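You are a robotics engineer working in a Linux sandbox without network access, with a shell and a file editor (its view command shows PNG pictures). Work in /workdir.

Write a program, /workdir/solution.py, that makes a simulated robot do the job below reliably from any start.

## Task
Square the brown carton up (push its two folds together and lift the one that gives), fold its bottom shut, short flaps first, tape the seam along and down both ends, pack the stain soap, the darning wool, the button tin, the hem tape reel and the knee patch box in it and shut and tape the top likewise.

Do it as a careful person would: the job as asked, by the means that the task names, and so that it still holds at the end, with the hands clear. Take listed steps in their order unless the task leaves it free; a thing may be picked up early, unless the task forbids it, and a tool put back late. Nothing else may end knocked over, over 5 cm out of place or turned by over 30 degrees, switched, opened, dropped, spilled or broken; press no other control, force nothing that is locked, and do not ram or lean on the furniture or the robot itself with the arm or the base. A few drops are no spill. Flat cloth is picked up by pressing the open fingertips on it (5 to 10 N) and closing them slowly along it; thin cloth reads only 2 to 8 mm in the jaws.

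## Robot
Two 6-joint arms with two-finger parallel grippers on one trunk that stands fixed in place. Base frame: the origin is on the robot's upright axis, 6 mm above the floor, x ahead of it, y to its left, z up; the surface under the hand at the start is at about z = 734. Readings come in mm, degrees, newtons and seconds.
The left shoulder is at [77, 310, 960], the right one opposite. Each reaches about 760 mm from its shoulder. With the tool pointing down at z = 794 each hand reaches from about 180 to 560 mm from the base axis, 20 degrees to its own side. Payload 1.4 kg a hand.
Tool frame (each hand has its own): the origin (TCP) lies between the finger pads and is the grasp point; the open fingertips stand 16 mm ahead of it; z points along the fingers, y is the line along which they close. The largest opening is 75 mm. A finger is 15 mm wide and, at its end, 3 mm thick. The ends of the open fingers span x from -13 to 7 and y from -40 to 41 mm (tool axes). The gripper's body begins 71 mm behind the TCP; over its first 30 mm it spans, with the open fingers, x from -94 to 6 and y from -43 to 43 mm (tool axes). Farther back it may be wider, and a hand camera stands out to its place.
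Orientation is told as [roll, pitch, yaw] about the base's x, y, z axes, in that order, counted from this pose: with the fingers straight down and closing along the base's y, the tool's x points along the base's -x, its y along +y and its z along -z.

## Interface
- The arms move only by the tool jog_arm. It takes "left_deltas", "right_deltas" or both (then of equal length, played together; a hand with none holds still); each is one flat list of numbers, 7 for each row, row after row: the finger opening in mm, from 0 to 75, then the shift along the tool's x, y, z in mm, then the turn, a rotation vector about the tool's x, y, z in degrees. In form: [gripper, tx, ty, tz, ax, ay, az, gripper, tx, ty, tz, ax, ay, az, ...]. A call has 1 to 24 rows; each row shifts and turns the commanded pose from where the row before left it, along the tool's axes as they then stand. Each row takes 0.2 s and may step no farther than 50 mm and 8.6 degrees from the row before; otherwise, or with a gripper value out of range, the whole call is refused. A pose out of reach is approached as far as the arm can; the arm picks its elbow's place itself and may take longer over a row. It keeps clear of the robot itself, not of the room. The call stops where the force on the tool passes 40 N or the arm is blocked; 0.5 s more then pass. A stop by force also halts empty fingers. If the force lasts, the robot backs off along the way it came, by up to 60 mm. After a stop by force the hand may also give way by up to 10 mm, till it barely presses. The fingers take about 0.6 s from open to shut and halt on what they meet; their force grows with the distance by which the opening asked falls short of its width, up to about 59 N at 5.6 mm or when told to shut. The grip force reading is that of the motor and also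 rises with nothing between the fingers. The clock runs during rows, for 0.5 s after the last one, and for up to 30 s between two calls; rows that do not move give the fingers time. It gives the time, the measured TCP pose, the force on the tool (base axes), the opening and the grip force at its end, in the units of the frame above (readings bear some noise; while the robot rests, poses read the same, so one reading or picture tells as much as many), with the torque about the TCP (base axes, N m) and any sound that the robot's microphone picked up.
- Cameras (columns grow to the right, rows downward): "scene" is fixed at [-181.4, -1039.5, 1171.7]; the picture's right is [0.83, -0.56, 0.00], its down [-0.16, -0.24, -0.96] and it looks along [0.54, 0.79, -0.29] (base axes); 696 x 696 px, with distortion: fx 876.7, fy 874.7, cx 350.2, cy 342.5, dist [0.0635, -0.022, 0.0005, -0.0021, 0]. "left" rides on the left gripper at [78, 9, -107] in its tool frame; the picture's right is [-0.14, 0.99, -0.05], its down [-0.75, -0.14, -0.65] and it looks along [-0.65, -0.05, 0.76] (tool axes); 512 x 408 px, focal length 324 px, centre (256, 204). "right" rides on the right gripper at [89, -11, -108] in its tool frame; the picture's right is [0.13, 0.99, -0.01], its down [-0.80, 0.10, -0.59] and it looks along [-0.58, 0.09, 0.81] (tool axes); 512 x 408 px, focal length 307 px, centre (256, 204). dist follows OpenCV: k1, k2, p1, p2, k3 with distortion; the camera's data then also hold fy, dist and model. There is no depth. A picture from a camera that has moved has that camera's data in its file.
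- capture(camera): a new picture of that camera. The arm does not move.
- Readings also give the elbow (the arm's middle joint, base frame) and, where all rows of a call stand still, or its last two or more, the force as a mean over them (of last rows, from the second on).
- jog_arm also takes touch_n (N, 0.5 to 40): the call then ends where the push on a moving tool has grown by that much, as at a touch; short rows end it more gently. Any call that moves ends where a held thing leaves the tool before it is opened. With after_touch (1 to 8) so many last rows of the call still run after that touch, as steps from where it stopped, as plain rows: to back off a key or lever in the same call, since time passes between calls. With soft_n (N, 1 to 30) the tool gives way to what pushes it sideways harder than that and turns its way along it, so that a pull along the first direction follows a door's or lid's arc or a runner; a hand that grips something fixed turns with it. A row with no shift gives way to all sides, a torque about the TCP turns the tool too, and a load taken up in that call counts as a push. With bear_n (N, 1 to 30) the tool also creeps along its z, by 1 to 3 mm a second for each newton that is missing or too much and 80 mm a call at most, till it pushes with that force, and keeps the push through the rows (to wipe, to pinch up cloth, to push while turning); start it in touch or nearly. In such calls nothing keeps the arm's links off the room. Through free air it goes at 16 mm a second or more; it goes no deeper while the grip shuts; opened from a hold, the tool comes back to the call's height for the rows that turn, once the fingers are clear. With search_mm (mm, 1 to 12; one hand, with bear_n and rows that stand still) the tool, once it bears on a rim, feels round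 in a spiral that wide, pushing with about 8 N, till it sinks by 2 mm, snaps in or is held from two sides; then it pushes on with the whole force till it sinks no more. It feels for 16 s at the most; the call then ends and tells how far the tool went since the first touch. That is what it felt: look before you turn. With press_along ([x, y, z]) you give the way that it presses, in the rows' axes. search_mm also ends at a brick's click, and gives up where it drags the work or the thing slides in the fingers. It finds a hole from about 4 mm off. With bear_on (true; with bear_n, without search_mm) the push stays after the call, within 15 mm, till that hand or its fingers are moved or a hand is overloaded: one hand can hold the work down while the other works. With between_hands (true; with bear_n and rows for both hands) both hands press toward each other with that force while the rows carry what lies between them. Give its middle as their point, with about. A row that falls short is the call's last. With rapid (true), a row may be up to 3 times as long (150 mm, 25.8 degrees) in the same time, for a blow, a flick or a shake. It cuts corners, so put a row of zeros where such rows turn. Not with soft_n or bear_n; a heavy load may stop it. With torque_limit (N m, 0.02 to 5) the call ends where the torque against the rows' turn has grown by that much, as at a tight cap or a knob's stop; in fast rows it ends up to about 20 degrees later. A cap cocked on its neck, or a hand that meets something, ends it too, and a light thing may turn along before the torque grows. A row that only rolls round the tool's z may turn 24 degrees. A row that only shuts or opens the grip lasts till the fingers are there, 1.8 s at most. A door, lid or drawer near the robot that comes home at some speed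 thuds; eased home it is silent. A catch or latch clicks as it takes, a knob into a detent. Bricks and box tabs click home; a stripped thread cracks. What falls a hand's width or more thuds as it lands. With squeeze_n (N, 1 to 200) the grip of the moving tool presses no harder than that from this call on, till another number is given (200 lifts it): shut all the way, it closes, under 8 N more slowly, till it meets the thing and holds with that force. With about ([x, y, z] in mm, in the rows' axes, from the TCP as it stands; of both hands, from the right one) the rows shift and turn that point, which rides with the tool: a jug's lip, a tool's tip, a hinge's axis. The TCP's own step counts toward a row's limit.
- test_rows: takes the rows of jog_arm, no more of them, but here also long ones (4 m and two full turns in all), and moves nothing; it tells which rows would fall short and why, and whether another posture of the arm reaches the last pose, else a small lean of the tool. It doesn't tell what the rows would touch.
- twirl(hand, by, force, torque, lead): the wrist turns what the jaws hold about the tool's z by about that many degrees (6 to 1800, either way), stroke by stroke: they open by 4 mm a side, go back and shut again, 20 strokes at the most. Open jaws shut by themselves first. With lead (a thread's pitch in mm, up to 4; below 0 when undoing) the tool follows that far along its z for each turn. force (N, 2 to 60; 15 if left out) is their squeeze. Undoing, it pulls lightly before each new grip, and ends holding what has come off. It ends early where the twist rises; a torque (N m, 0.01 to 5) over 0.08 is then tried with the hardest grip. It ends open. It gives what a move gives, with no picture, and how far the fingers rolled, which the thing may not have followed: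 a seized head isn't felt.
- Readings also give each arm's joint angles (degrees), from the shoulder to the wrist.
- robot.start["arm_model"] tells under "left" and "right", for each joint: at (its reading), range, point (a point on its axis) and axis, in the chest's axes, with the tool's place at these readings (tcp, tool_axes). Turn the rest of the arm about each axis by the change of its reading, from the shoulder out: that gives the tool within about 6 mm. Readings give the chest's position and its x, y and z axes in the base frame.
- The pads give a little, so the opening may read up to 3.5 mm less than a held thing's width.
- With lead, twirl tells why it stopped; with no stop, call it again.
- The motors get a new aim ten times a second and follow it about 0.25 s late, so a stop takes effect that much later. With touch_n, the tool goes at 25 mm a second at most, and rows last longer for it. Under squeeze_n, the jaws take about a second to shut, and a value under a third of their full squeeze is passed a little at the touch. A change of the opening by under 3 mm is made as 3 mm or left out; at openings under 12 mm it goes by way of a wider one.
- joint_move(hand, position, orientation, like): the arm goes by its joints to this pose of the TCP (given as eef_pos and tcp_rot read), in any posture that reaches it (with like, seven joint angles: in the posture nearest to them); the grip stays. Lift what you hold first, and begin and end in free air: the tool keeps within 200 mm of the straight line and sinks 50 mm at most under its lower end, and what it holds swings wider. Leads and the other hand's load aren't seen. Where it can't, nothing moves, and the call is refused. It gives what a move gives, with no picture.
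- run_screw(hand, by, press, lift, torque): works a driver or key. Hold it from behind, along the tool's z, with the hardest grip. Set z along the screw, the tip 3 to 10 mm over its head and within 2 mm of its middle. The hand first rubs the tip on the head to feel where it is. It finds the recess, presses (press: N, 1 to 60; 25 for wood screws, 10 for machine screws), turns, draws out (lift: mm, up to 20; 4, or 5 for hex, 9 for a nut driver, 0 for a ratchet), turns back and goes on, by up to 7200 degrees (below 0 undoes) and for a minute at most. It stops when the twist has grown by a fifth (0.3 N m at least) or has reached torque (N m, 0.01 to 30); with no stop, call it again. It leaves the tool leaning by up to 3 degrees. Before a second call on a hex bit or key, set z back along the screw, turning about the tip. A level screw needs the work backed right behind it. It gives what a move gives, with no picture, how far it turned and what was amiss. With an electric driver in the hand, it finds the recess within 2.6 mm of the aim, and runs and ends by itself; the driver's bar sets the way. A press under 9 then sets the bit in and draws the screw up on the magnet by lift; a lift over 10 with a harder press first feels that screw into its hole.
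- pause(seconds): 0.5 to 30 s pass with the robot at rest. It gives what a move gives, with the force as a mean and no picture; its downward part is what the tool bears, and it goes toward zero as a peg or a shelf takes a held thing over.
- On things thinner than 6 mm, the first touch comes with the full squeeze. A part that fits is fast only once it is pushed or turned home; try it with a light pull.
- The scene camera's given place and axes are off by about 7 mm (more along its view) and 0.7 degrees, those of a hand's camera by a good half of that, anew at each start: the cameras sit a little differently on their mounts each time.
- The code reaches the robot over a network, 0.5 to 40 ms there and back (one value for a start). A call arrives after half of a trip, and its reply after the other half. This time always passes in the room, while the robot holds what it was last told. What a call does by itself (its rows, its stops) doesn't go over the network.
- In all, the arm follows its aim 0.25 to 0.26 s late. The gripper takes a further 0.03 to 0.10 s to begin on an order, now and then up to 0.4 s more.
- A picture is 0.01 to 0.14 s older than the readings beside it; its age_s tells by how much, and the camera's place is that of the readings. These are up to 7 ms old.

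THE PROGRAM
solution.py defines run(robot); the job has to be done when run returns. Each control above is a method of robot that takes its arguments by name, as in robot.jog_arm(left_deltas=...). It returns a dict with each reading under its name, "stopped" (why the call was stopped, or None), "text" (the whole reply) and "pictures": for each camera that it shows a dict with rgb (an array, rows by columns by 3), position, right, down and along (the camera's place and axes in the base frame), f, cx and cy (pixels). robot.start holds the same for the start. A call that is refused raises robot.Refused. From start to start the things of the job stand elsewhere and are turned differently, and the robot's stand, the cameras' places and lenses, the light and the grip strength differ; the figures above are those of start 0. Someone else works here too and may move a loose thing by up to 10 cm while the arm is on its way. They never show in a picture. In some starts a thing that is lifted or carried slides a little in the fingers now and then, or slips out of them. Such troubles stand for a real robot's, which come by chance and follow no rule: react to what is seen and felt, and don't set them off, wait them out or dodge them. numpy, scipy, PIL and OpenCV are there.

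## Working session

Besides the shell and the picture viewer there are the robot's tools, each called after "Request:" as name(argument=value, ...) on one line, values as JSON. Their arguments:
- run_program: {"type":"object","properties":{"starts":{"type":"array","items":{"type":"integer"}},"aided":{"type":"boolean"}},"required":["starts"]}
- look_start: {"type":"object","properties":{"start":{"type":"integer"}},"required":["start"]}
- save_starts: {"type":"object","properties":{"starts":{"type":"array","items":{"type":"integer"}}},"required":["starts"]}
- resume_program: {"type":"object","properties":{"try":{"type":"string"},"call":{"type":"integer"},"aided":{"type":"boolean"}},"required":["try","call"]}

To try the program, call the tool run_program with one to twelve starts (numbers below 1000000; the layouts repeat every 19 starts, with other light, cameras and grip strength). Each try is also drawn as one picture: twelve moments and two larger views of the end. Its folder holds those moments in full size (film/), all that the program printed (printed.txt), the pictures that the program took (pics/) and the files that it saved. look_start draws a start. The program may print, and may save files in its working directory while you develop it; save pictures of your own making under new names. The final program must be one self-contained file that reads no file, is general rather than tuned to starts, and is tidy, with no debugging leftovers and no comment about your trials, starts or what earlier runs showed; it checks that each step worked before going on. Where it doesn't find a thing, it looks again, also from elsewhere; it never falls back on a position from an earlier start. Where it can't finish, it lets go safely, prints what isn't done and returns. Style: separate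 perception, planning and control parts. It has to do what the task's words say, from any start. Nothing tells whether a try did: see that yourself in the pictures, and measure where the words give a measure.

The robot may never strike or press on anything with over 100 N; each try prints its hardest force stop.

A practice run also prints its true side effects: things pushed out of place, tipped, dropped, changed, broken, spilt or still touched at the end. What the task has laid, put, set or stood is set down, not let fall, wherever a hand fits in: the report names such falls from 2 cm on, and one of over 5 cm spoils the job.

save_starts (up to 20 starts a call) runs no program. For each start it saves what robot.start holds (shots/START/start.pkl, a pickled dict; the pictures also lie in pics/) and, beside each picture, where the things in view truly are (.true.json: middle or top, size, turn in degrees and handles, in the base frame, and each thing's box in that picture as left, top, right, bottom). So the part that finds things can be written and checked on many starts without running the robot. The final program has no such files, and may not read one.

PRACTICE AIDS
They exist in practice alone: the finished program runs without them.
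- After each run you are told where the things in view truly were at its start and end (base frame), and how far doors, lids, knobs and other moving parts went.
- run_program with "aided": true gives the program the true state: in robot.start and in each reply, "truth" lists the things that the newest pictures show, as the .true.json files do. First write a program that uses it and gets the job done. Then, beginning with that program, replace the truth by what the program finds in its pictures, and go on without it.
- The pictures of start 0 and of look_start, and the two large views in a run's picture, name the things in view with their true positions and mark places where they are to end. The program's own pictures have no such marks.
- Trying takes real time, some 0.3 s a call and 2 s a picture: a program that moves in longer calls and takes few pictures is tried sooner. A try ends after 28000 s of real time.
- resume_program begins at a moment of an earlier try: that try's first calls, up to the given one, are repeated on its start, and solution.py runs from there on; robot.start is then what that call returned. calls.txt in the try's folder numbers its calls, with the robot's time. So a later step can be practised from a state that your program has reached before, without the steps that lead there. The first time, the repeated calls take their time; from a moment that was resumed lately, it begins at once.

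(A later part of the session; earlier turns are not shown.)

Request:
run_program(starts=[235,241,247,248,249,250,251,252,253,254], aided=true)

```text
start 235: the program ran to its end; ended at 1830 s after 879 calls; force stops 0; side effects: none; picture: runs/122_start235/film.png
truly, at the start (base frame, mm): stain soap middle [374.0, 167.0, 758.0], turned 13.0 degrees; brown carton inside top [452.0, -125.0, 816.0], turned -88.0 degrees; darning wool middle [472.0, 114.0, 764.0], turned 96.0 degrees; button tin middle [396.0, 86.0, 757.0], turned 166.0 degrees; hem tape reel middle [459.0, 180.0, 758.0], turned -138.0 degrees; knee patch box middle [573.0, 154.0, 755.0], turned 73.0 degrees; brown carton left bottom flap middle [411.0, -91.0, 746.0], turned to 0.0 degrees (shut 90.0, open 0.0); brown carton front bottom flap middle [408.0, -126.0, 740.0], turned to 0.0 degrees (shut 90.0, open 0.0); brown carton back bottom flap middle [413.0, -276.0, 749.0], turned to 0.0 degrees (shut 90.0, open 0.0); brown carton left wall middle [495.0, -88.0, 746.0], turned to 2.0 degrees (shut 90.0, open 0.0); brown carton right bottom flap middle [418.0, -311.0, 742.0], turned to -0.0 degrees (shut 90.0, open 0.0); brown carton back wall middle [502.0, -273.0, 749.0], turned to 178.0 degrees (shut 90.0, open 0.0); brown carton left top flap middle [580.0, -85.0, 746.0], turned to 0.0 degrees (shut 90.0, open 0.0); brown carton right wall middle [503.0, -308.0, 742.0], turned to 2.0 degrees (shut 90.0, open 0.0); brown carton front top flap middle [585.0, -120.0, 740.0], turned to 0.0 degrees (shut 90.0, open 0.0); goods board middle [474.0, 135.0, 741.0], turned -74.0 degrees
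truly, at the end (base frame, mm): brown carton middle [458.0, -88.0, 790.0], turned 2.0 degrees; brown carton left top flap middle [390.0, -166.0, 836.0], turned to 90.8 degrees (shut 90.0, open 0.0); brown carton back top flap middle [468.0, -203.0, 841.0], turned to 90.3 degrees (shut 90.0, open 0.0); brown carton left wall middle [352.0, -169.0, 790.0], turned to 87.6 degrees (shut 90.0, open 0.0); brown carton back wall middle [469.0, -242.0, 790.0], turned to 92.4 degrees (shut 90.0, open 0.0); brown carton front top flap middle [460.0, -127.0, 841.0], turned to 90.3 degrees (shut 90.0, open 0.0); goods board middle [474.0, 135.0, 741.0], turned -74.0 degrees; red tape gun middle [512.0, -527.0, 767.0], turned -19.0 degrees; brown carton back bottom flap middle [468.0, -203.0, 740.0], turned to 90.0 degrees (shut 90.0, open 0.0)
truly, parts that move: brown carton left bottom flap turns from 90 (shut) to 0 (open) degrees: 0 at the start, -0.4 to 153.2 on the way, 89.7 at the end; brown carton front bottom flap turns from 90 (shut) to 0 (open) degrees: 0 at the start, -4.9 to 90.4 on the way, 90 at the end; brown carton back bottom flap turns from 90 (shut) to 0 (open) degrees: 0 at the start, -11 to 90.4 on the way, 90 at the end; brown carton left wall turns from 90 (shut) to 0 (open) degrees: 2 at the start, 2 to 135 on the way, 87.6 at the end; brown carton right bottom flap turns from 90 (shut) to 0 (open) degrees: -0 at the start, -0 to 153.1 on the way, 89.7 at the end; brown carton back wall turns from 90 (shut) to 0 (open) degrees: 178 at the start, 45 to 178 on the way, 92.4 at the end; brown carton left top flap turns from 90 (shut) to 0 (open) degrees: 0 at the start, 0 to 151.5 on the way, 90.8 at the end; brown carton right wall turns from 90 (shut)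 to 0 (open) degrees: 2 at the start, 2 to 135 on the way, 87.6 at the end
877 The carton is packed and sealed.

start 241: the program ran to its end; ended at 1983 s after 993 calls; force stops 0; side effects: none; picture: runs/122_start241/film.png
truly, at the start (base frame, mm): brown carton middle [501.0, -140.0, 734.0], turned -72.0 degrees; stain soap middle [518.0, 117.0, 752.0], turned 118.0 degrees; brown carton inside top [458.0, -154.0, 811.0], turned -72.0 degrees; darning wool middle [416.0, 173.0, 758.0], turned -49.0 degrees; button tin middle [398.0, 89.0, 752.0], turned 53.0 degrees; hem tape reel middle [505.0, 210.0, 752.0], turned -48.0 degrees; knee patch box middle [599.0, 148.0, 749.0], turned 113.0 degrees; brown carton left bottom flap middle [409.0, -132.0, 740.0], turned to 0.0 degrees (shut 90.0, open 0.0); brown carton front bottom flap middle [416.0, -167.0, 734.0], turned to 0.0 degrees (shut 90.0, open 0.0); brown carton left wall middle [490.0, -107.0, 740.0], turned to 2.0 degrees (shut 90.0, open 0.0); brown carton back bottom flap middle [462.0, -310.0, 743.0], turned to 0.0 degrees (shut 90.0, open 0.0); brown carton right bottom flap middle [476.0, -342.0, 737.0], turned to -0.0 degrees (shut 90.0, open 0.0); brown carton back wall middle [546.0, -283.0, 743.0], turned to 178.0 degrees (shut 90.0, open 0.0); brown carton right wall middle [557.0, -316.0, 737.0], turned to 2.0 degrees (shut 90.0, open 0.0); brown carton left top flap middle [571.0, -81.0, 740.0], turned to 0.0 degrees (shut 90.0, open 0.0); brown carton front top flap middle [585.0, -113.0, 734.0], turned to 0.0 degrees (shut 90.0, open 0.0)
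truly, at the end (base frame, mm): brown carton middle [456.0, -102.0, 785.0], turned -2.0 degrees; brown carton left top flap middle [383.0, -175.0, 831.0], turned to 91.1 degrees (shut 90.0, open 0.0); brown carton back top flap middle [458.0, -217.0, 835.0], turned to 90.3 degrees (shut 90.0, open 0.0); brown carton back wall middle [457.0, -255.0, 785.0], turned to 92.4 degrees (shut 90.0, open 0.0); brown carton left wall middle [345.0, -175.0, 785.0], turned to 87.6 degrees (shut 90.0, open 0.0); brown carton front top flap middle [455.0, -140.0, 835.0], turned to 90.3 degrees (shut 90.0, open 0.0); brown carton back bottom flap middle [458.0, -217.0, 734.0], turned to 90.0 degrees (shut 90.0, open 0.0); red tape gun middle [523.0, -521.0, 761.0], turned 6.0 degrees; goods board middle [512.0, 144.0, 735.0], turned -86.0 degrees
truly, parts that move: brown carton left bottom flap turns from 90 (shut) to 0 (open) degrees: 0 at the start, -1 to 151.8 on the way, 89.7 at the end; brown carton front bottom flap turns from 90 (shut) to 0 (open) degrees: 0 at the start, -2 to 90.4 on the way, 90 at the end; brown carton left wall turns from 90 (shut) to 0 (open) degrees: 2 at the start, 2 to 135 on the way, 87.6 at the end; brown carton back bottom flap turns from 90 (shut) to 0 (open) degrees: 0 at the start, -14.3 to 90.4 on the way, 90 at the end; brown carton right bottom flap turns from 90 (shut) to 0 (open) degrees: -0 at the start, -0 to 151.9 on the way, 89.7 at the end; brown carton back wall turns from 90 (shut) to 0 (open) degrees: 178 at the start, 45 to 178 on the way, 92.4 at the end; brown carton right wall turns from 90 (shut) to 0 (open) degrees: 2 at the start, 2 to 135 on the way, 87.6 at the end; brown carton left top flap turns from 90 (shut) to 0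 (open) degrees: 0 at the start, 0 to 151.6 on the way, 91.1 at the end
893 Setback: the tape was not heard to run down the near end and to part there.
991 The carton is packed and sealed.

start 247: the program ran to its end; ended at 2158 s after 1041 calls; force stops 0; side effects: none; picture: runs/122_start247/film.png
truly, at the start (base frame, mm): brown carton middle [496.0, -139.0, 751.0], turned -72.0 degrees; stain soap middle [551.0, 109.0, 769.0], turned -174.0 degrees; brown carton inside top [454.0, -152.0, 827.0], turned -72.0 degrees; darning wool middle [459.0, 69.0, 775.0], turned 110.0 degrees; button tin middle [356.0, 53.0, 768.0], turned -112.0 degrees; hem tape reel middle [458.0, 171.0, 769.0], turned 121.0 degrees; knee patch box middle [358.0, 139.0, 766.0], turned -122.0 degrees; brown carton front bottom flap middle [412.0, -166.0, 751.0], turned to 0.0 degrees (shut 90.0, open 0.0); brown carton left bottom flap middle [405.0, -131.0, 757.0], turned to 0.0 degrees (shut 90.0, open 0.0); brown carton back bottom flap middle [458.0, -308.0, 760.0], turned to 0.0 degrees (shut 90.0, open 0.0); goods board middle [461.0, 110.0, 752.0], turned -85.0 degrees; brown carton left wall middle [486.0, -105.0, 757.0], turned to 2.0 degrees (shut 90.0, open 0.0); brown carton right bottom flap middle [472.0, -341.0, 753.0], turned to -0.0 degrees (shut 90.0, open 0.0); brown carton back wall middle [542.0, -281.0, 760.0], turned to 178.0 degrees (shut 90.0, open 0.0); brown carton right wall middle [553.0, -315.0, 753.0], turned to 2.0 degrees (shut 90.0, open 0.0); brown carton left top flap middle [567.0, -79.0, 757.0], turned to 0.0 degrees (shut 90.0, open 0.0)
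truly, at the end (base frame, mm): brown carton middle [457.0, -98.0, 801.0], turned -1.0 degrees; brown carton left top flap middle [386.0, -173.0, 848.0], turned to 90.1 degrees (shut 90.0, open 0.0); brown carton back top flap middle [463.0, -213.0, 852.0], turned to 90.3 degrees (shut 90.0, open 0.0); brown carton back wall middle [462.0, -251.0, 801.0], turned to 92.5 degrees (shut 90.0, open 0.0); brown carton left wall middle [348.0, -174.0, 801.0], turned to 87.5 degrees (shut 90.0, open 0.0); brown carton front top flap middle [457.0, -136.0, 852.0], turned to 90.3 degrees (shut 90.0, open 0.0); red tape gun middle [486.0, -554.0, 778.0], turned -8.0 degrees; goods board middle [461.0, 110.0, 752.0], turned -85.0 degrees; brown carton back bottom flap middle [463.0, -213.0, 751.0], turned to 90.0 degrees (shut 90.0, open 0.0)
truly, parts that move: brown carton front bottom flap turns from 90 (shut) to 0 (open) degrees: 0 at the start, -4.7 to 90.4 on the way, 90 at the end; brown carton left bottom flap turns from 90 (shut) to 0 (open) degrees: 0 at the start, 0 to 153.6 on the way, 89.7 at the end; brown carton back bottom flap turns from 90 (shut) to 0 (open) degrees: 0 at the start, -10.7 to 90.4 on the way, 90 at the end; brown carton left wall turns from 90 (shut) to 0 (open) degrees: 2 at the start, 2 to 135 on the way, 87.5 at the end; brown carton right bottom flap turns from 90 (shut) to 0 (open) degrees: -0 at the start, -0.1 to 151.2 on the way, 89.7 at the end; brown carton back wall turns from 90 (shut) to 0 (open) degrees: 178 at the start, 45 to 178 on the way, 92.5 at the end; brown carton right wall turns from 90 (shut) to 0 (open) degrees: 2 at the start, 2 to 135 on the way, 87.5 at the end; brown carton left top flap turns from 90 (shut) to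 0 (open) degrees: 0 at the start, 0 to 150 on the way, 90.1 at the end
1038 The carton is packed and sealed.

start 248: the program ran to its end; ended at 2127 s after 1020 calls; force stops 0; side effects: none; picture: runs/122_start248/film.png
truly, at the start (base frame, mm): brown carton middle [449.0, -174.0, 748.0], turned -117.0 degrees; stain soap middle [466.0, 32.0, 767.0], turned -96.0 degrees; brown carton inside top [409.0, -153.0, 825.0], turned -117.0 degrees; darning wool middle [561.0, 55.0, 773.0], turned 8.0 degrees; button tin middle [335.0, 49.0, 766.0], turned 97.0 degrees; hem tape reel middle [454.0, 135.0, 767.0], turned -34.0 degrees; knee patch box middle [373.0, 132.0, 764.0], turned -39.0 degrees; brown carton back bottom flap middle [302.0, -267.0, 757.0], turned to 0.0 degrees (shut 90.0, open 0.0); brown carton right bottom flap middle [290.0, -300.0, 751.0], turned to -0.0 degrees (shut 90.0, open 0.0); brown carton back wall middle [381.0, -307.0, 757.0], turned to 178.0 degrees (shut 90.0, open 0.0); brown carton front bottom flap middle [370.0, -133.0, 748.0], turned to 0.0 degrees (shut 90.0, open 0.0); brown carton left bottom flap middle [389.0, -104.0, 755.0], turned to 0.0 degrees (shut 90.0, open 0.0); goods board middle [457.0, 82.0, 750.0], turned -94.0 degrees; brown carton left wall middle [465.0, -142.0, 755.0], turned to 2.0 degrees (shut 90.0, open 0.0); brown carton back top flap middle [460.0, -348.0, 757.0], turned to 0.0 degrees (shut 90.0, open 0.0); brown carton front top flap middle [528.0, -214.0, 748.0], turned to 0.0 degrees (shut 90.0, open 0.0)
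truly, at the end (base frame, mm): brown carton middle [478.0, -95.0, 799.0], turned -1.0 degrees; brown carton left top flap middle [406.0, -169.0, 845.0], turned to 91.4 degrees (shut 90.0, open 0.0); brown carton back top flap middle [482.0, -210.0, 849.0], turned to 90.3 degrees (shut 90.0, open 0.0); brown carton left wall middle [367.0, -170.0, 799.0], turned to 87.5 degrees (shut 90.0, open 0.0); brown carton back wall middle [481.0, -249.0, 799.0], turned to 92.5 degrees (shut 90.0, open 0.0); red tape gun middle [397.0, -596.0, 776.0], turned -2.0 degrees; brown carton front top flap middle [477.0, -133.0, 849.0], turned to 90.3 degrees (shut 90.0, open 0.0); goods board middle [457.0, 82.0, 750.0], turned -94.0 degrees
truly, parts that move: brown carton back bottom flap turns from 90 (shut) to 0 (open) degrees: 0 at the start, -11 to 90.4 on the way, 90 at the end; brown carton right bottom flap turns from 90 (shut) to 0 (open) degrees: -0 at the start, -0.4 to 152.6 on the way, 89.7 at the end; brown carton back wall turns from 90 (shut) to 0 (open) degrees: 178 at the start, 45 to 178 on the way, 92.5 at the end; brown carton front bottom flap turns from 90 (shut) to 0 (open) degrees: 0 at the start, -2.3 to 90.4 on the way, 90 at the end; brown carton left bottom flap turns from 90 (shut) to 0 (open) degrees: 0 at the start, 0 to 154 on the way, 89.7 at the end; brown carton left wall turns from 90 (shut) to 0 (open) degrees: 2 at the start, 2 to 135 on the way, 87.5 at the end; brown carton back top flap turns from 90 (shut) to 0 (open) degrees: 0 at the start, -2.1 to 90.3 on the way, 90.3 at the end; brown carton front top flap turns from 90 (shut) to 0 (open) degrees: 0 at the start, -2.2 to 90.4 on the way, 90.3 at the end
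1018 The carton is packed and sealed.

start 249: the program ran to its end; ended at 1901 s after 916 calls; force stops 0; side effects: none; picture: runs/122_start249/film.png
truly, at the start (base frame, mm): stain soap middle [464.0, 35.0, 765.0], turned -59.0 degrees; brown carton inside top [449.0, -172.0, 824.0], turned -104.0 degrees; darning wool middle [369.0, 96.0, 771.0], turned -112.0 degrees; button tin middle [374.0, 11.0, 765.0], turned 32.0 degrees; hem tape reel middle [453.0, 136.0, 765.0], turned 9.0 degrees; knee patch box middle [564.0, 79.0, 762.0], turned -171.0 degrees; brown carton front bottom flap middle [406.0, -162.0, 747.0], turned to 0.0 degrees (shut 90.0, open 0.0); brown carton left bottom flap middle [418.0, -128.0, 754.0], turned to 0.0 degrees (shut 90.0, open 0.0); brown carton back bottom flap middle [370.0, -307.0, 756.0], turned to 0.0 degrees (shut 90.0, open 0.0); brown carton left wall middle [500.0, -148.0, 754.0], turned to 2.0 degrees (shut 90.0, open 0.0); brown carton right bottom flap middle [366.0, -342.0, 750.0], turned to -0.0 degrees (shut 90.0, open 0.0); brown carton back wall middle [457.0, -328.0, 756.0], turned to 178.0 degrees (shut 90.0, open 0.0); brown carton right wall middle [448.0, -362.0, 750.0], turned to 2.0 degrees (shut 90.0, open 0.0); brown carton left top flap middle [583.0, -168.0, 754.0], turned to 0.0 degrees (shut 90.0, open 0.0); brown carton front top flap middle [578.0, -203.0, 747.0], turned to 0.0 degrees (shut 90.0, open 0.0); goods board middle [472.0, 73.0, 748.0], turned -75.0 degrees
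truly, at the end (base frame, mm): brown carton middle [472.0, -98.0, 798.0], turned 1.0 degrees; brown carton left top flap middle [401.0, -174.0, 844.0], turned to 90.1 degrees (shut 90.0, open 0.0); brown carton back top flap middle [478.0, -214.0, 848.0], turned to 90.3 degrees (shut 90.0, open 0.0); brown carton left wall middle [363.0, -176.0, 798.0], turned to 88.0 degrees (shut 90.0, open 0.0); brown carton back wall middle [478.0, -252.0, 798.0], turned to 92.0 degrees (shut 90.0, open 0.0); red tape gun middle [416.0, -588.0, 774.0], turned -1.0 degrees; brown carton front top flap middle [472.0, -136.0, 848.0], turned to 90.3 degrees (shut 90.0, open 0.0); brown carton back bottom flap middle [478.0, -214.0, 747.0], turned to 90.0 degrees (shut 90.0, open 0.0); goods board middle [472.0, 78.0, 748.0], turned -76.0 degrees
truly, parts that move: brown carton front bottom flap turns from 90 (shut) to 0 (open) degrees: 0 at the start, -3.7 to 90.4 on the way, 90 at the end; brown carton left bottom flap turns from 90 (shut) to 0 (open) degrees: 0 at the start, 0 to 153.7 on the way, 89.7 at the end; brown carton back bottom flap turns from 90 (shut) to 0 (open) degrees: 0 at the start, -14.4 to 90.4 on the way, 90 at the end; brown carton left wall turns from 90 (shut) to 0 (open) degrees: 2 at the start, 2 to 135 on the way, 88 at the end; brown carton right bottom flap turns from 90 (shut) to 0 (open) degrees: -0 at the start, -0 to 151.3 on the way, 89.7 at the end; brown carton back wall turns from 90 (shut) to 0 (open) degrees: 178 at the start, 45 to 178 on the way, 92 at the end; brown carton right wall turns from 90 (shut) to 0 (open) degrees: 2 at the start, 2 to 135 on the way, 88 at the end; brown carton left top flap turns from 90 (shut) to 0 (open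) degrees: 0 at the start, 0 to 148.9 on the way, 90.1 at the end
450 Setback: the fingers did not get round the stain soap.
914 The carton is packed and sealed.

start 250: the program ran to its end; ended at 1808 s after 871 calls; force stops 0; side effects: none; picture: runs/122_start250/film.png
truly, at the start (base frame, mm): brown carton middle [419.0, -223.0, 745.0], turned -99.0 degrees; stain soap middle [578.0, 30.0, 763.0], turned 43.0 degrees; brown carton inside top [375.0, -216.0, 822.0], turned -99.0 degrees; darning wool middle [480.0, -8.0, 769.0], turned 47.0 degrees; button tin middle [387.0, -15.0, 763.0], turned -169.0 degrees; hem tape reel middle [507.0, 75.0, 763.0], turned 131.0 degrees; knee patch box middle [390.0, 68.0, 760.0], turned -131.0 degrees; brown carton left bottom flap middle [341.0, -175.0, 752.0], turned to 0.0 degrees (shut 90.0, open 0.0); brown carton front bottom flap middle [332.0, -209.0, 745.0], turned to 0.0 degrees (shut 90.0, open 0.0); brown carton left wall middle [425.0, -188.0, 752.0], turned to 2.0 degrees (shut 90.0, open 0.0); brown carton back bottom flap middle [307.0, -356.0, 754.0], turned to 0.0 degrees (shut 90.0, open 0.0); brown carton back wall middle [395.0, -371.0, 754.0], turned to 178.0 degrees (shut 90.0, open 0.0); brown carton right bottom flap middle [305.0, -392.0, 748.0], turned to -0.0 degrees (shut 90.0, open 0.0); goods board middle [489.0, 31.0, 746.0], turned -82.0 degrees; brown carton left top flap middle [509.0, -202.0, 752.0], turned to 0.0 degrees (shut 90.0, open 0.0); brown carton front top flap middle [507.0, -237.0, 745.0], turned to 0.0 degrees (shut 90.0, open 0.0)
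truly, at the end (base frame, mm): brown carton middle [470.0, -118.0, 796.0], turned -3.0 degrees; brown carton left top flap middle [396.0, -190.0, 843.0], turned to 90.1 degrees (shut 90.0, open 0.0); brown carton back top flap middle [471.0, -234.0, 846.0], turned to 90.3 degrees (shut 90.0, open 0.0); brown carton left wall middle [358.0, -190.0, 796.0], turned to 87.4 degrees (shut 90.0, open 0.0); brown carton back wall middle [469.0, -272.0, 796.0], turned to 92.6 degrees (shut 90.0, open 0.0); brown carton front top flap middle [468.0, -156.0, 846.0], turned to 90.3 degrees (shut 90.0, open 0.0); red tape gun middle [355.0, -621.0, 772.0], turned -2.0 degrees; brown carton back bottom flap middle [471.0, -234.0, 745.0], turned to 90.0 degrees (shut 90.0, open 0.0)
truly, parts that move: brown carton left bottom flap turns from 90 (shut) to 0 (open) degrees: 0 at the start, -1.1 to 152 on the way, 89.7 at the end; brown carton front bottom flap turns from 90 (shut) to 0 (open) degrees: 0 at the start, -3.8 to 90.4 on the way, 90 at the end; brown carton left wall turns from 90 (shut) to 0 (open) degrees: 2 at the start, 2 to 135 on the way, 87.4 at the end; brown carton back bottom flap turns from 90 (shut) to 0 (open) degrees: 0 at the start, -19.2 to 90.4 on the way, 90 at the end; brown carton back wall turns from 90 (shut) to 0 (open) degrees: 178 at the start, 45 to 178 on the way, 92.6 at the end; brown carton right bottom flap turns from 90 (shut) to 0 (open) degrees: -0 at the start, -0 to 151.4 on the way, 89.7 at the end; brown carton left top flap turns from 90 (shut) to 0 (open) degrees: 0 at the start, 0 to 149.3 on the way, 90.1 at the end; brown carton front top flap turns from 90 (shut) to 0 (open) degrees: 0 at the start, -1.4 to 90.3 on the way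, 90.3 at the end
869 The carton is packed and sealed.

start 251: the program ran to its end; ended at 1945 s after 926 calls; force stops 0; side effects: none; picture: runs/122_start251/film.png
truly, at the start (base frame, mm): brown carton middle [520.0, -47.0, 741.0], turned -99.0 degrees; stain soap middle [547.0, 156.0, 759.0], turned -47.0 degrees; brown carton inside top [476.0, -40.0, 818.0], turned -99.0 degrees; darning wool middle [445.0, 144.0, 765.0], turned 94.0 degrees; button tin middle [357.0, 157.0, 759.0], turned 121.0 degrees; hem tape reel middle [463.0, 224.0, 759.0], turned -5.0 degrees; knee patch box middle [381.0, 236.0, 756.0], turned -175.0 degrees; goods board middle [451.0, 185.0, 742.0], turned -96.0 degrees; brown carton front bottom flap middle [433.0, -33.0, 741.0], turned to 0.0 degrees (shut 90.0, open 0.0); brown carton back bottom flap middle [409.0, -181.0, 750.0], turned to 0.0 degrees (shut 90.0, open 0.0); brown carton left bottom flap middle [442.0, 1.0, 748.0], turned to 0.0 degrees (shut 90.0, open 0.0); brown carton right bottom flap middle [407.0, -216.0, 744.0], turned to -0.0 degrees (shut 90.0, open 0.0); brown carton back wall middle [496.0, -195.0, 750.0], turned to 178.0 degrees (shut 90.0, open 0.0); brown carton left wall middle [526.0, -12.0, 748.0], turned to 2.0 degrees (shut 90.0, open 0.0); brown carton right wall middle [490.0, -230.0, 744.0], turned to 2.0 degrees (shut 90.0, open 0.0); brown carton left top flap middle [610.0, -26.0, 748.0], turned to 0.0 degrees (shut 90.0, open 0.0)
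truly, at the end (base frame, mm): brown carton middle [482.0, -112.0, 792.0], turned -2.0 degrees; brown carton left top flap middle [408.0, -184.0, 838.0], turned to 90.2 degrees (shut 90.0, open 0.0); brown carton back top flap middle [484.0, -227.0, 842.0], turned to 90.3 degrees (shut 90.0, open 0.0); brown carton left wall middle [370.0, -184.0, 792.0], turned to 87.6 degrees (shut 90.0, open 0.0); brown carton back wall middle [482.0, -265.0, 792.0], turned to 92.4 degrees (shut 90.0, open 0.0); goods board middle [451.0, 185.0, 742.0], turned -96.0 degrees; brown carton front top flap middle [480.0, -150.0, 842.0], turned to 90.3 degrees (shut 90.0, open 0.0); red tape gun middle [547.0, -473.0, 768.0], turned 32.0 degrees; brown carton back bottom flap middle [484.0, -227.0, 741.0], turned to 90.0 degrees (shut 90.0, open 0.0)
truly, parts that move: brown carton front bottom flap turns from 90 (shut) to 0 (open) degrees: 0 at the start, -3.5 to 90.4 on the way, 90 at the end; brown carton back bottom flap turns from 90 (shut) to 0 (open) degrees: 0 at the start, -11.1 to 90.3 on the way, 90 at the end; brown carton left bottom flap turns from 90 (shut) to 0 (open) degrees: 0 at the start, 0 to 151.7 on the way, 89.7 at the end; brown carton right bottom flap turns from 90 (shut) to 0 (open) degrees: -0 at the start, -0 to 150.5 on the way, 89.7 at the end; brown carton back wall turns from 90 (shut) to 0 (open) degrees: 178 at the start, 45 to 178 on the way, 92.4 at the end; brown carton left wall turns from 90 (shut) to 0 (open) degrees: 2 at the start, 2 to 135 on the way, 87.6 at the end; brown carton right wall turns from 90 (shut) to 0 (open) degrees: 2 at the start, 2 to 135 on the way, 87.6 at the end; brown carton left top flap turns from 90 (shut) to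 0 (open) degrees: 0 at the start, 0 to 150.6 on the way, 90.2 at the end
496 Setback: a thing slipped out of the fingers.
924 The carton is packed and sealed.

start 252: the program ran to its end; ended at 1812 s after 884 calls; force stops 0; side effects: none; picture: runs/122_start252/film.png
truly, at the start (base frame, mm): stain soap middle [377.0, 186.0, 770.0], turned 97.0 degrees; brown carton inside top [424.0, -112.0, 828.0], turned -97.0 degrees; darning wool middle [451.0, 122.0, 776.0], turned -119.0 degrees; button tin middle [349.0, 96.0, 769.0], turned 165.0 degrees; hem tape reel middle [455.0, 202.0, 770.0], turned -130.0 degrees; knee patch box middle [558.0, 150.0, 767.0], turned 85.0 degrees; brown carton left bottom flap middle [389.0, -72.0, 758.0], turned to 0.0 degrees (shut 90.0, open 0.0); brown carton front bottom flap middle [380.0, -107.0, 752.0], turned to 0.0 degrees (shut 90.0, open 0.0); brown carton back bottom flap middle [361.0, -255.0, 761.0], turned to 0.0 degrees (shut 90.0, open 0.0); brown carton left wall middle [473.0, -83.0, 758.0], turned to 2.0 degrees (shut 90.0, open 0.0); brown carton back wall middle [449.0, -267.0, 761.0], turned to 178.0 degrees (shut 90.0, open 0.0); brown carton left top flap middle [557.0, -94.0, 758.0], turned to 0.0 degrees (shut 90.0, open 0.0); brown carton front top flap middle [556.0, -130.0, 752.0], turned to 0.0 degrees (shut 90.0, open 0.0); brown carton back top flap middle [537.0, -278.0, 761.0], turned to 0.0 degrees (shut 90.0, open 0.0); goods board middle [458.0, 139.0, 753.0], turned -90.0 degrees
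truly, at the end (base frame, mm): brown carton middle [472.0, -106.0, 802.0], turned -1.0 degrees; brown carton left top flap middle [401.0, -180.0, 849.0], turned to 90.0 degrees (shut 90.0, open 0.0); brown carton back top flap middle [477.0, -221.0, 853.0], turned to 90.3 degrees (shut 90.0, open 0.0); brown carton left wall middle [362.0, -182.0, 802.0], turned to 87.5 degrees (shut 90.0, open 0.0); brown carton back wall middle [477.0, -259.0, 802.0], turned to 92.5 degrees (shut 90.0, open 0.0); brown carton front top flap middle [471.0, -144.0, 853.0], turned to 90.3 degrees (shut 90.0, open 0.0); red tape gun middle [485.0, -506.0, 779.0], turned 10.0 degrees; goods board middle [458.0, 139.0, 753.0], turned -90.0 degrees; brown carton right top flap middle [548.0, -185.0, 849.0], turned to 90.0 degrees (shut 90.0, open 0.0)
truly, parts that move: brown carton left bottom flap turns from 90 (shut) to 0 (open) degrees: 0 at the start, 0 to 152.2 on the way, 89.7 at the end; brown carton front bottom flap turns from 90 (shut) to 0 (open) degrees: 0 at the start, -4.6 to 90.4 on the way, 90 at the end; brown carton back bottom flap turns from 90 (shut) to 0 (open) degrees: 0 at the start, -10.2 to 90.4 on the way, 90 at the end; brown carton left wall turns from 90 (shut) to 0 (open) degrees: 2 at the start, 2 to 135 on the way, 87.5 at the end; brown carton back wall turns from 90 (shut) to 0 (open) degrees: 178 at the start, 45 to 178 on the way, 92.5 at the end; brown carton left top flap turns from 90 (shut) to 0 (open) degrees: 0 at the start, 0 to 148.9 on the way, 90 at the end; brown carton front top flap turns from 90 (shut) to 0 (open) degrees: 0 at the start, -2 to 90.3 on the way, 90.3 at the end; brown carton back top flap turns from 90 (shut) to 0 (open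) degrees: 0 at the start, -2.6 to 90.3 on the way, 90.3 at the end
882 The carton is packed and sealed.

start 253: the program ran to its end; ended at 1886 s after 896 calls; force stops 0; side effects: none; picture: runs/122_start253/film.png
truly, at the start (base frame, mm): stain soap middle [485.0, 163.0, 764.0], turned 95.0 degrees; brown carton inside top [443.0, -62.0, 823.0], turned -84.0 degrees; darning wool middle [353.0, 201.0, 770.0], turned 70.0 degrees; button tin middle [368.0, 126.0, 764.0], turned 10.0 degrees; hem tape reel middle [458.0, 238.0, 764.0], turned -122.0 degrees; knee patch box middle [535.0, 250.0, 761.0], turned -31.0 degrees; brown carton left bottom flap middle [400.0, -31.0, 753.0], turned to 0.0 degrees (shut 90.0, open 0.0); brown carton front bottom flap middle [399.0, -67.0, 746.0], turned to 0.0 degrees (shut 90.0, open 0.0); brown carton back bottom flap middle [415.0, -216.0, 755.0], turned to 0.0 degrees (shut 90.0, open 0.0); brown carton left wall middle [484.0, -22.0, 753.0], turned to 2.0 degrees (shut 90.0, open 0.0); brown carton right bottom flap middle [422.0, -250.0, 749.0], turned to -0.0 degrees (shut 90.0, open 0.0); brown carton back wall middle [503.0, -206.0, 755.0], turned to 178.0 degrees (shut 90.0, open 0.0); brown carton right wall middle [507.0, -242.0, 749.0], turned to 2.0 degrees (shut 90.0, open 0.0); brown carton left top flap middle [568.0, -14.0, 753.0], turned to 0.0 degrees (shut 90.0, open 0.0); brown carton front top flap middle [576.0, -48.0, 746.0], turned to 0.0 degrees (shut 90.0, open 0.0); goods board middle [458.0, 196.0, 747.0], turned -65.0 degrees
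truly, at the end (base frame, mm): brown carton middle [479.0, -109.0, 797.0], turned 0.0 degrees; brown carton left top flap middle [408.0, -184.0, 844.0], turned to 90.2 degrees (shut 90.0, open 0.0); brown carton back top flap middle [484.0, -225.0, 847.0], turned to 90.3 degrees (shut 90.0, open 0.0); brown carton left wall middle [370.0, -185.0, 797.0], turned to 87.5 degrees (shut 90.0, open 0.0); brown carton back wall middle [484.0, -263.0, 797.0], turned to 92.5 degrees (shut 90.0, open 0.0); brown carton front top flap middle [479.0, -147.0, 847.0], turned to 90.3 degrees (shut 90.0, open 0.0); goods board middle [458.0, 196.0, 747.0], turned -65.0 degrees; brown carton back bottom flap middle [484.0, -225.0, 746.0], turned to 90.0 degrees (shut 90.0, open 0.0); red tape gun middle [559.0, -446.0, 773.0], turned 10.0 degrees
truly, parts that move: brown carton left bottom flap turns from 90 (shut) to 0 (open) degrees: 0 at the start, 0 to 151.4 on the way, 89.7 at the end; brown carton front bottom flap turns from 90 (shut) to 0 (open) degrees: 0 at the start, -3.9 to 90.4 on the way, 90 at the end; brown carton back bottom flap turns from 90 (shut) to 0 (open) degrees: 0 at the start, -9.9 to 90.4 on the way, 90 at the end; brown carton left wall turns from 90 (shut) to 0 (open) degrees: 2 at the start, 2 to 135 on the way, 87.5 at the end; brown carton right bottom flap turns from 90 (shut) to 0 (open) degrees: -0 at the start, -0 to 150.6 on the way, 89.7 at the end; brown carton back wall turns from 90 (shut) to 0 (open) degrees: 178 at the start, 45 to 178 on the way, 92.5 at the end; brown carton right wall turns from 90 (shut) to 0 (open) degrees: 2 at the start, 2 to 135 on the way, 87.5 at the end; brown carton left top flap turns from 90 (shut) to 0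 (open) degrees: 0 at the start, 0 to 149.5 on the way, 90.2 at the end
894 The carton is packed and sealed.

start 254: the program ran to its end; ended at 1947 s after 937 calls; force stops 0; side effects: none; picture: runs/122_start254/film.png
truly, at the start (base frame, mm): brown carton middle [497.0, -123.0, 741.0], turned -88.0 degrees; stain soap middle [374.0, 167.0, 759.0], turned 13.0 degrees; brown carton inside top [452.0, -125.0, 818.0], turned -88.0 degrees; darning wool middle [472.0, 114.0, 765.0], turned 96.0 degrees; button tin middle [396.0, 86.0, 759.0], turned 166.0 degrees; hem tape reel middle [459.0, 180.0, 759.0], turned -138.0 degrees; knee patch box middle [573.0, 154.0, 756.0], turned 73.0 degrees; brown carton left bottom flap middle [411.0, -91.0, 748.0], turned to 0.0 degrees (shut 90.0, open 0.0); brown carton front bottom flap middle [408.0, -126.0, 741.0], turned to 0.0 degrees (shut 90.0, open 0.0); brown carton left wall middle [495.0, -88.0, 748.0], turned to 2.0 degrees (shut 90.0, open 0.0); brown carton back bottom flap middle [413.0, -276.0, 750.0], turned to 0.0 degrees (shut 90.0, open 0.0); brown carton right bottom flap middle [418.0, -311.0, 744.0], turned to -0.0 degrees (shut 90.0, open 0.0); brown carton back wall middle [502.0, -273.0, 750.0], turned to 178.0 degrees (shut 90.0, open 0.0); brown carton left top flap middle [580.0, -85.0, 748.0], turned to 0.0 degrees (shut 90.0, open 0.0); brown carton front top flap middle [585.0, -120.0, 741.0], turned to 0.0 degrees (shut 90.0, open 0.0); brown carton right wall middle [503.0, -308.0, 744.0], turned to 2.0 degrees (shut 90.0, open 0.0)
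truly, at the end (base frame, mm): brown carton middle [452.0, -69.0, 792.0], turned 5.0 degrees; brown carton left top flap middle [389.0, -150.0, 838.0], turned to 90.5 degrees (shut 90.0, open 0.0); brown carton back top flap middle [469.0, -183.0, 842.0], turned to 90.3 degrees (shut 90.0, open 0.0); brown carton left wall middle [351.0, -155.0, 792.0], turned to 87.5 degrees (shut 90.0, open 0.0); brown carton back wall middle [473.0, -221.0, 792.0], turned to 92.5 degrees (shut 90.0, open 0.0); red tape gun middle [483.0, -514.0, 768.0], turned -36.0 degrees; brown carton front top flap middle [456.0, -107.0, 842.0], turned to 90.3 degrees (shut 90.0, open 0.0); goods board middle [474.0, 135.0, 742.0], turned -74.0 degrees
truly, parts that move: brown carton left bottom flap turns from 90 (shut) to 0 (open) degrees: 0 at the start, -0.1 to 152.3 on the way, 89.7 at the end; brown carton front bottom flap turns from 90 (shut) to 0 (open) degrees: 0 at the start, -4 to 90.4 on the way, 90 at the end; brown carton left wall turns from 90 (shut) to 0 (open) degrees: 2 at the start, 2 to 135 on the way, 87.5 at the end; brown carton back bottom flap turns from 90 (shut) to 0 (open) degrees: 0 at the start, -11.3 to 90.4 on the way, 90 at the end; brown carton right bottom flap turns from 90 (shut) to 0 (open) degrees: -0 at the start, -0.7 to 150.9 on the way, 89.7 at the end; brown carton back wall turns from 90 (shut) to 0 (open) degrees: 178 at the start, 45 to 178 on the way, 92.5 at the end; brown carton left top flap turns from 90 (shut) to 0 (open) degrees: 0 at the start, 0 to 151.1 on the way, 90.5 at the end; brown carton front top flap turns from 90 (shut) to 0 (open) degrees: 0 at the start, -1.1 to 90.4 on the way, 90.3 at the end
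815 Setback: the gun does not sit well in the fingers.
838 Setback: a move was cut short (stopped in row 4 (right hand): the held thing left the tool; the commanded pose is now the measured one).
839 Setback: the gun was not brought to the carton.
925 Setback: the tape gun met something on its way down.
931 Setback: a move was cut short (stopped in row 4 (right hand): the held thing left the tool; the commanded pose is now the measured one).
935 The carton is packed and sealed.
```

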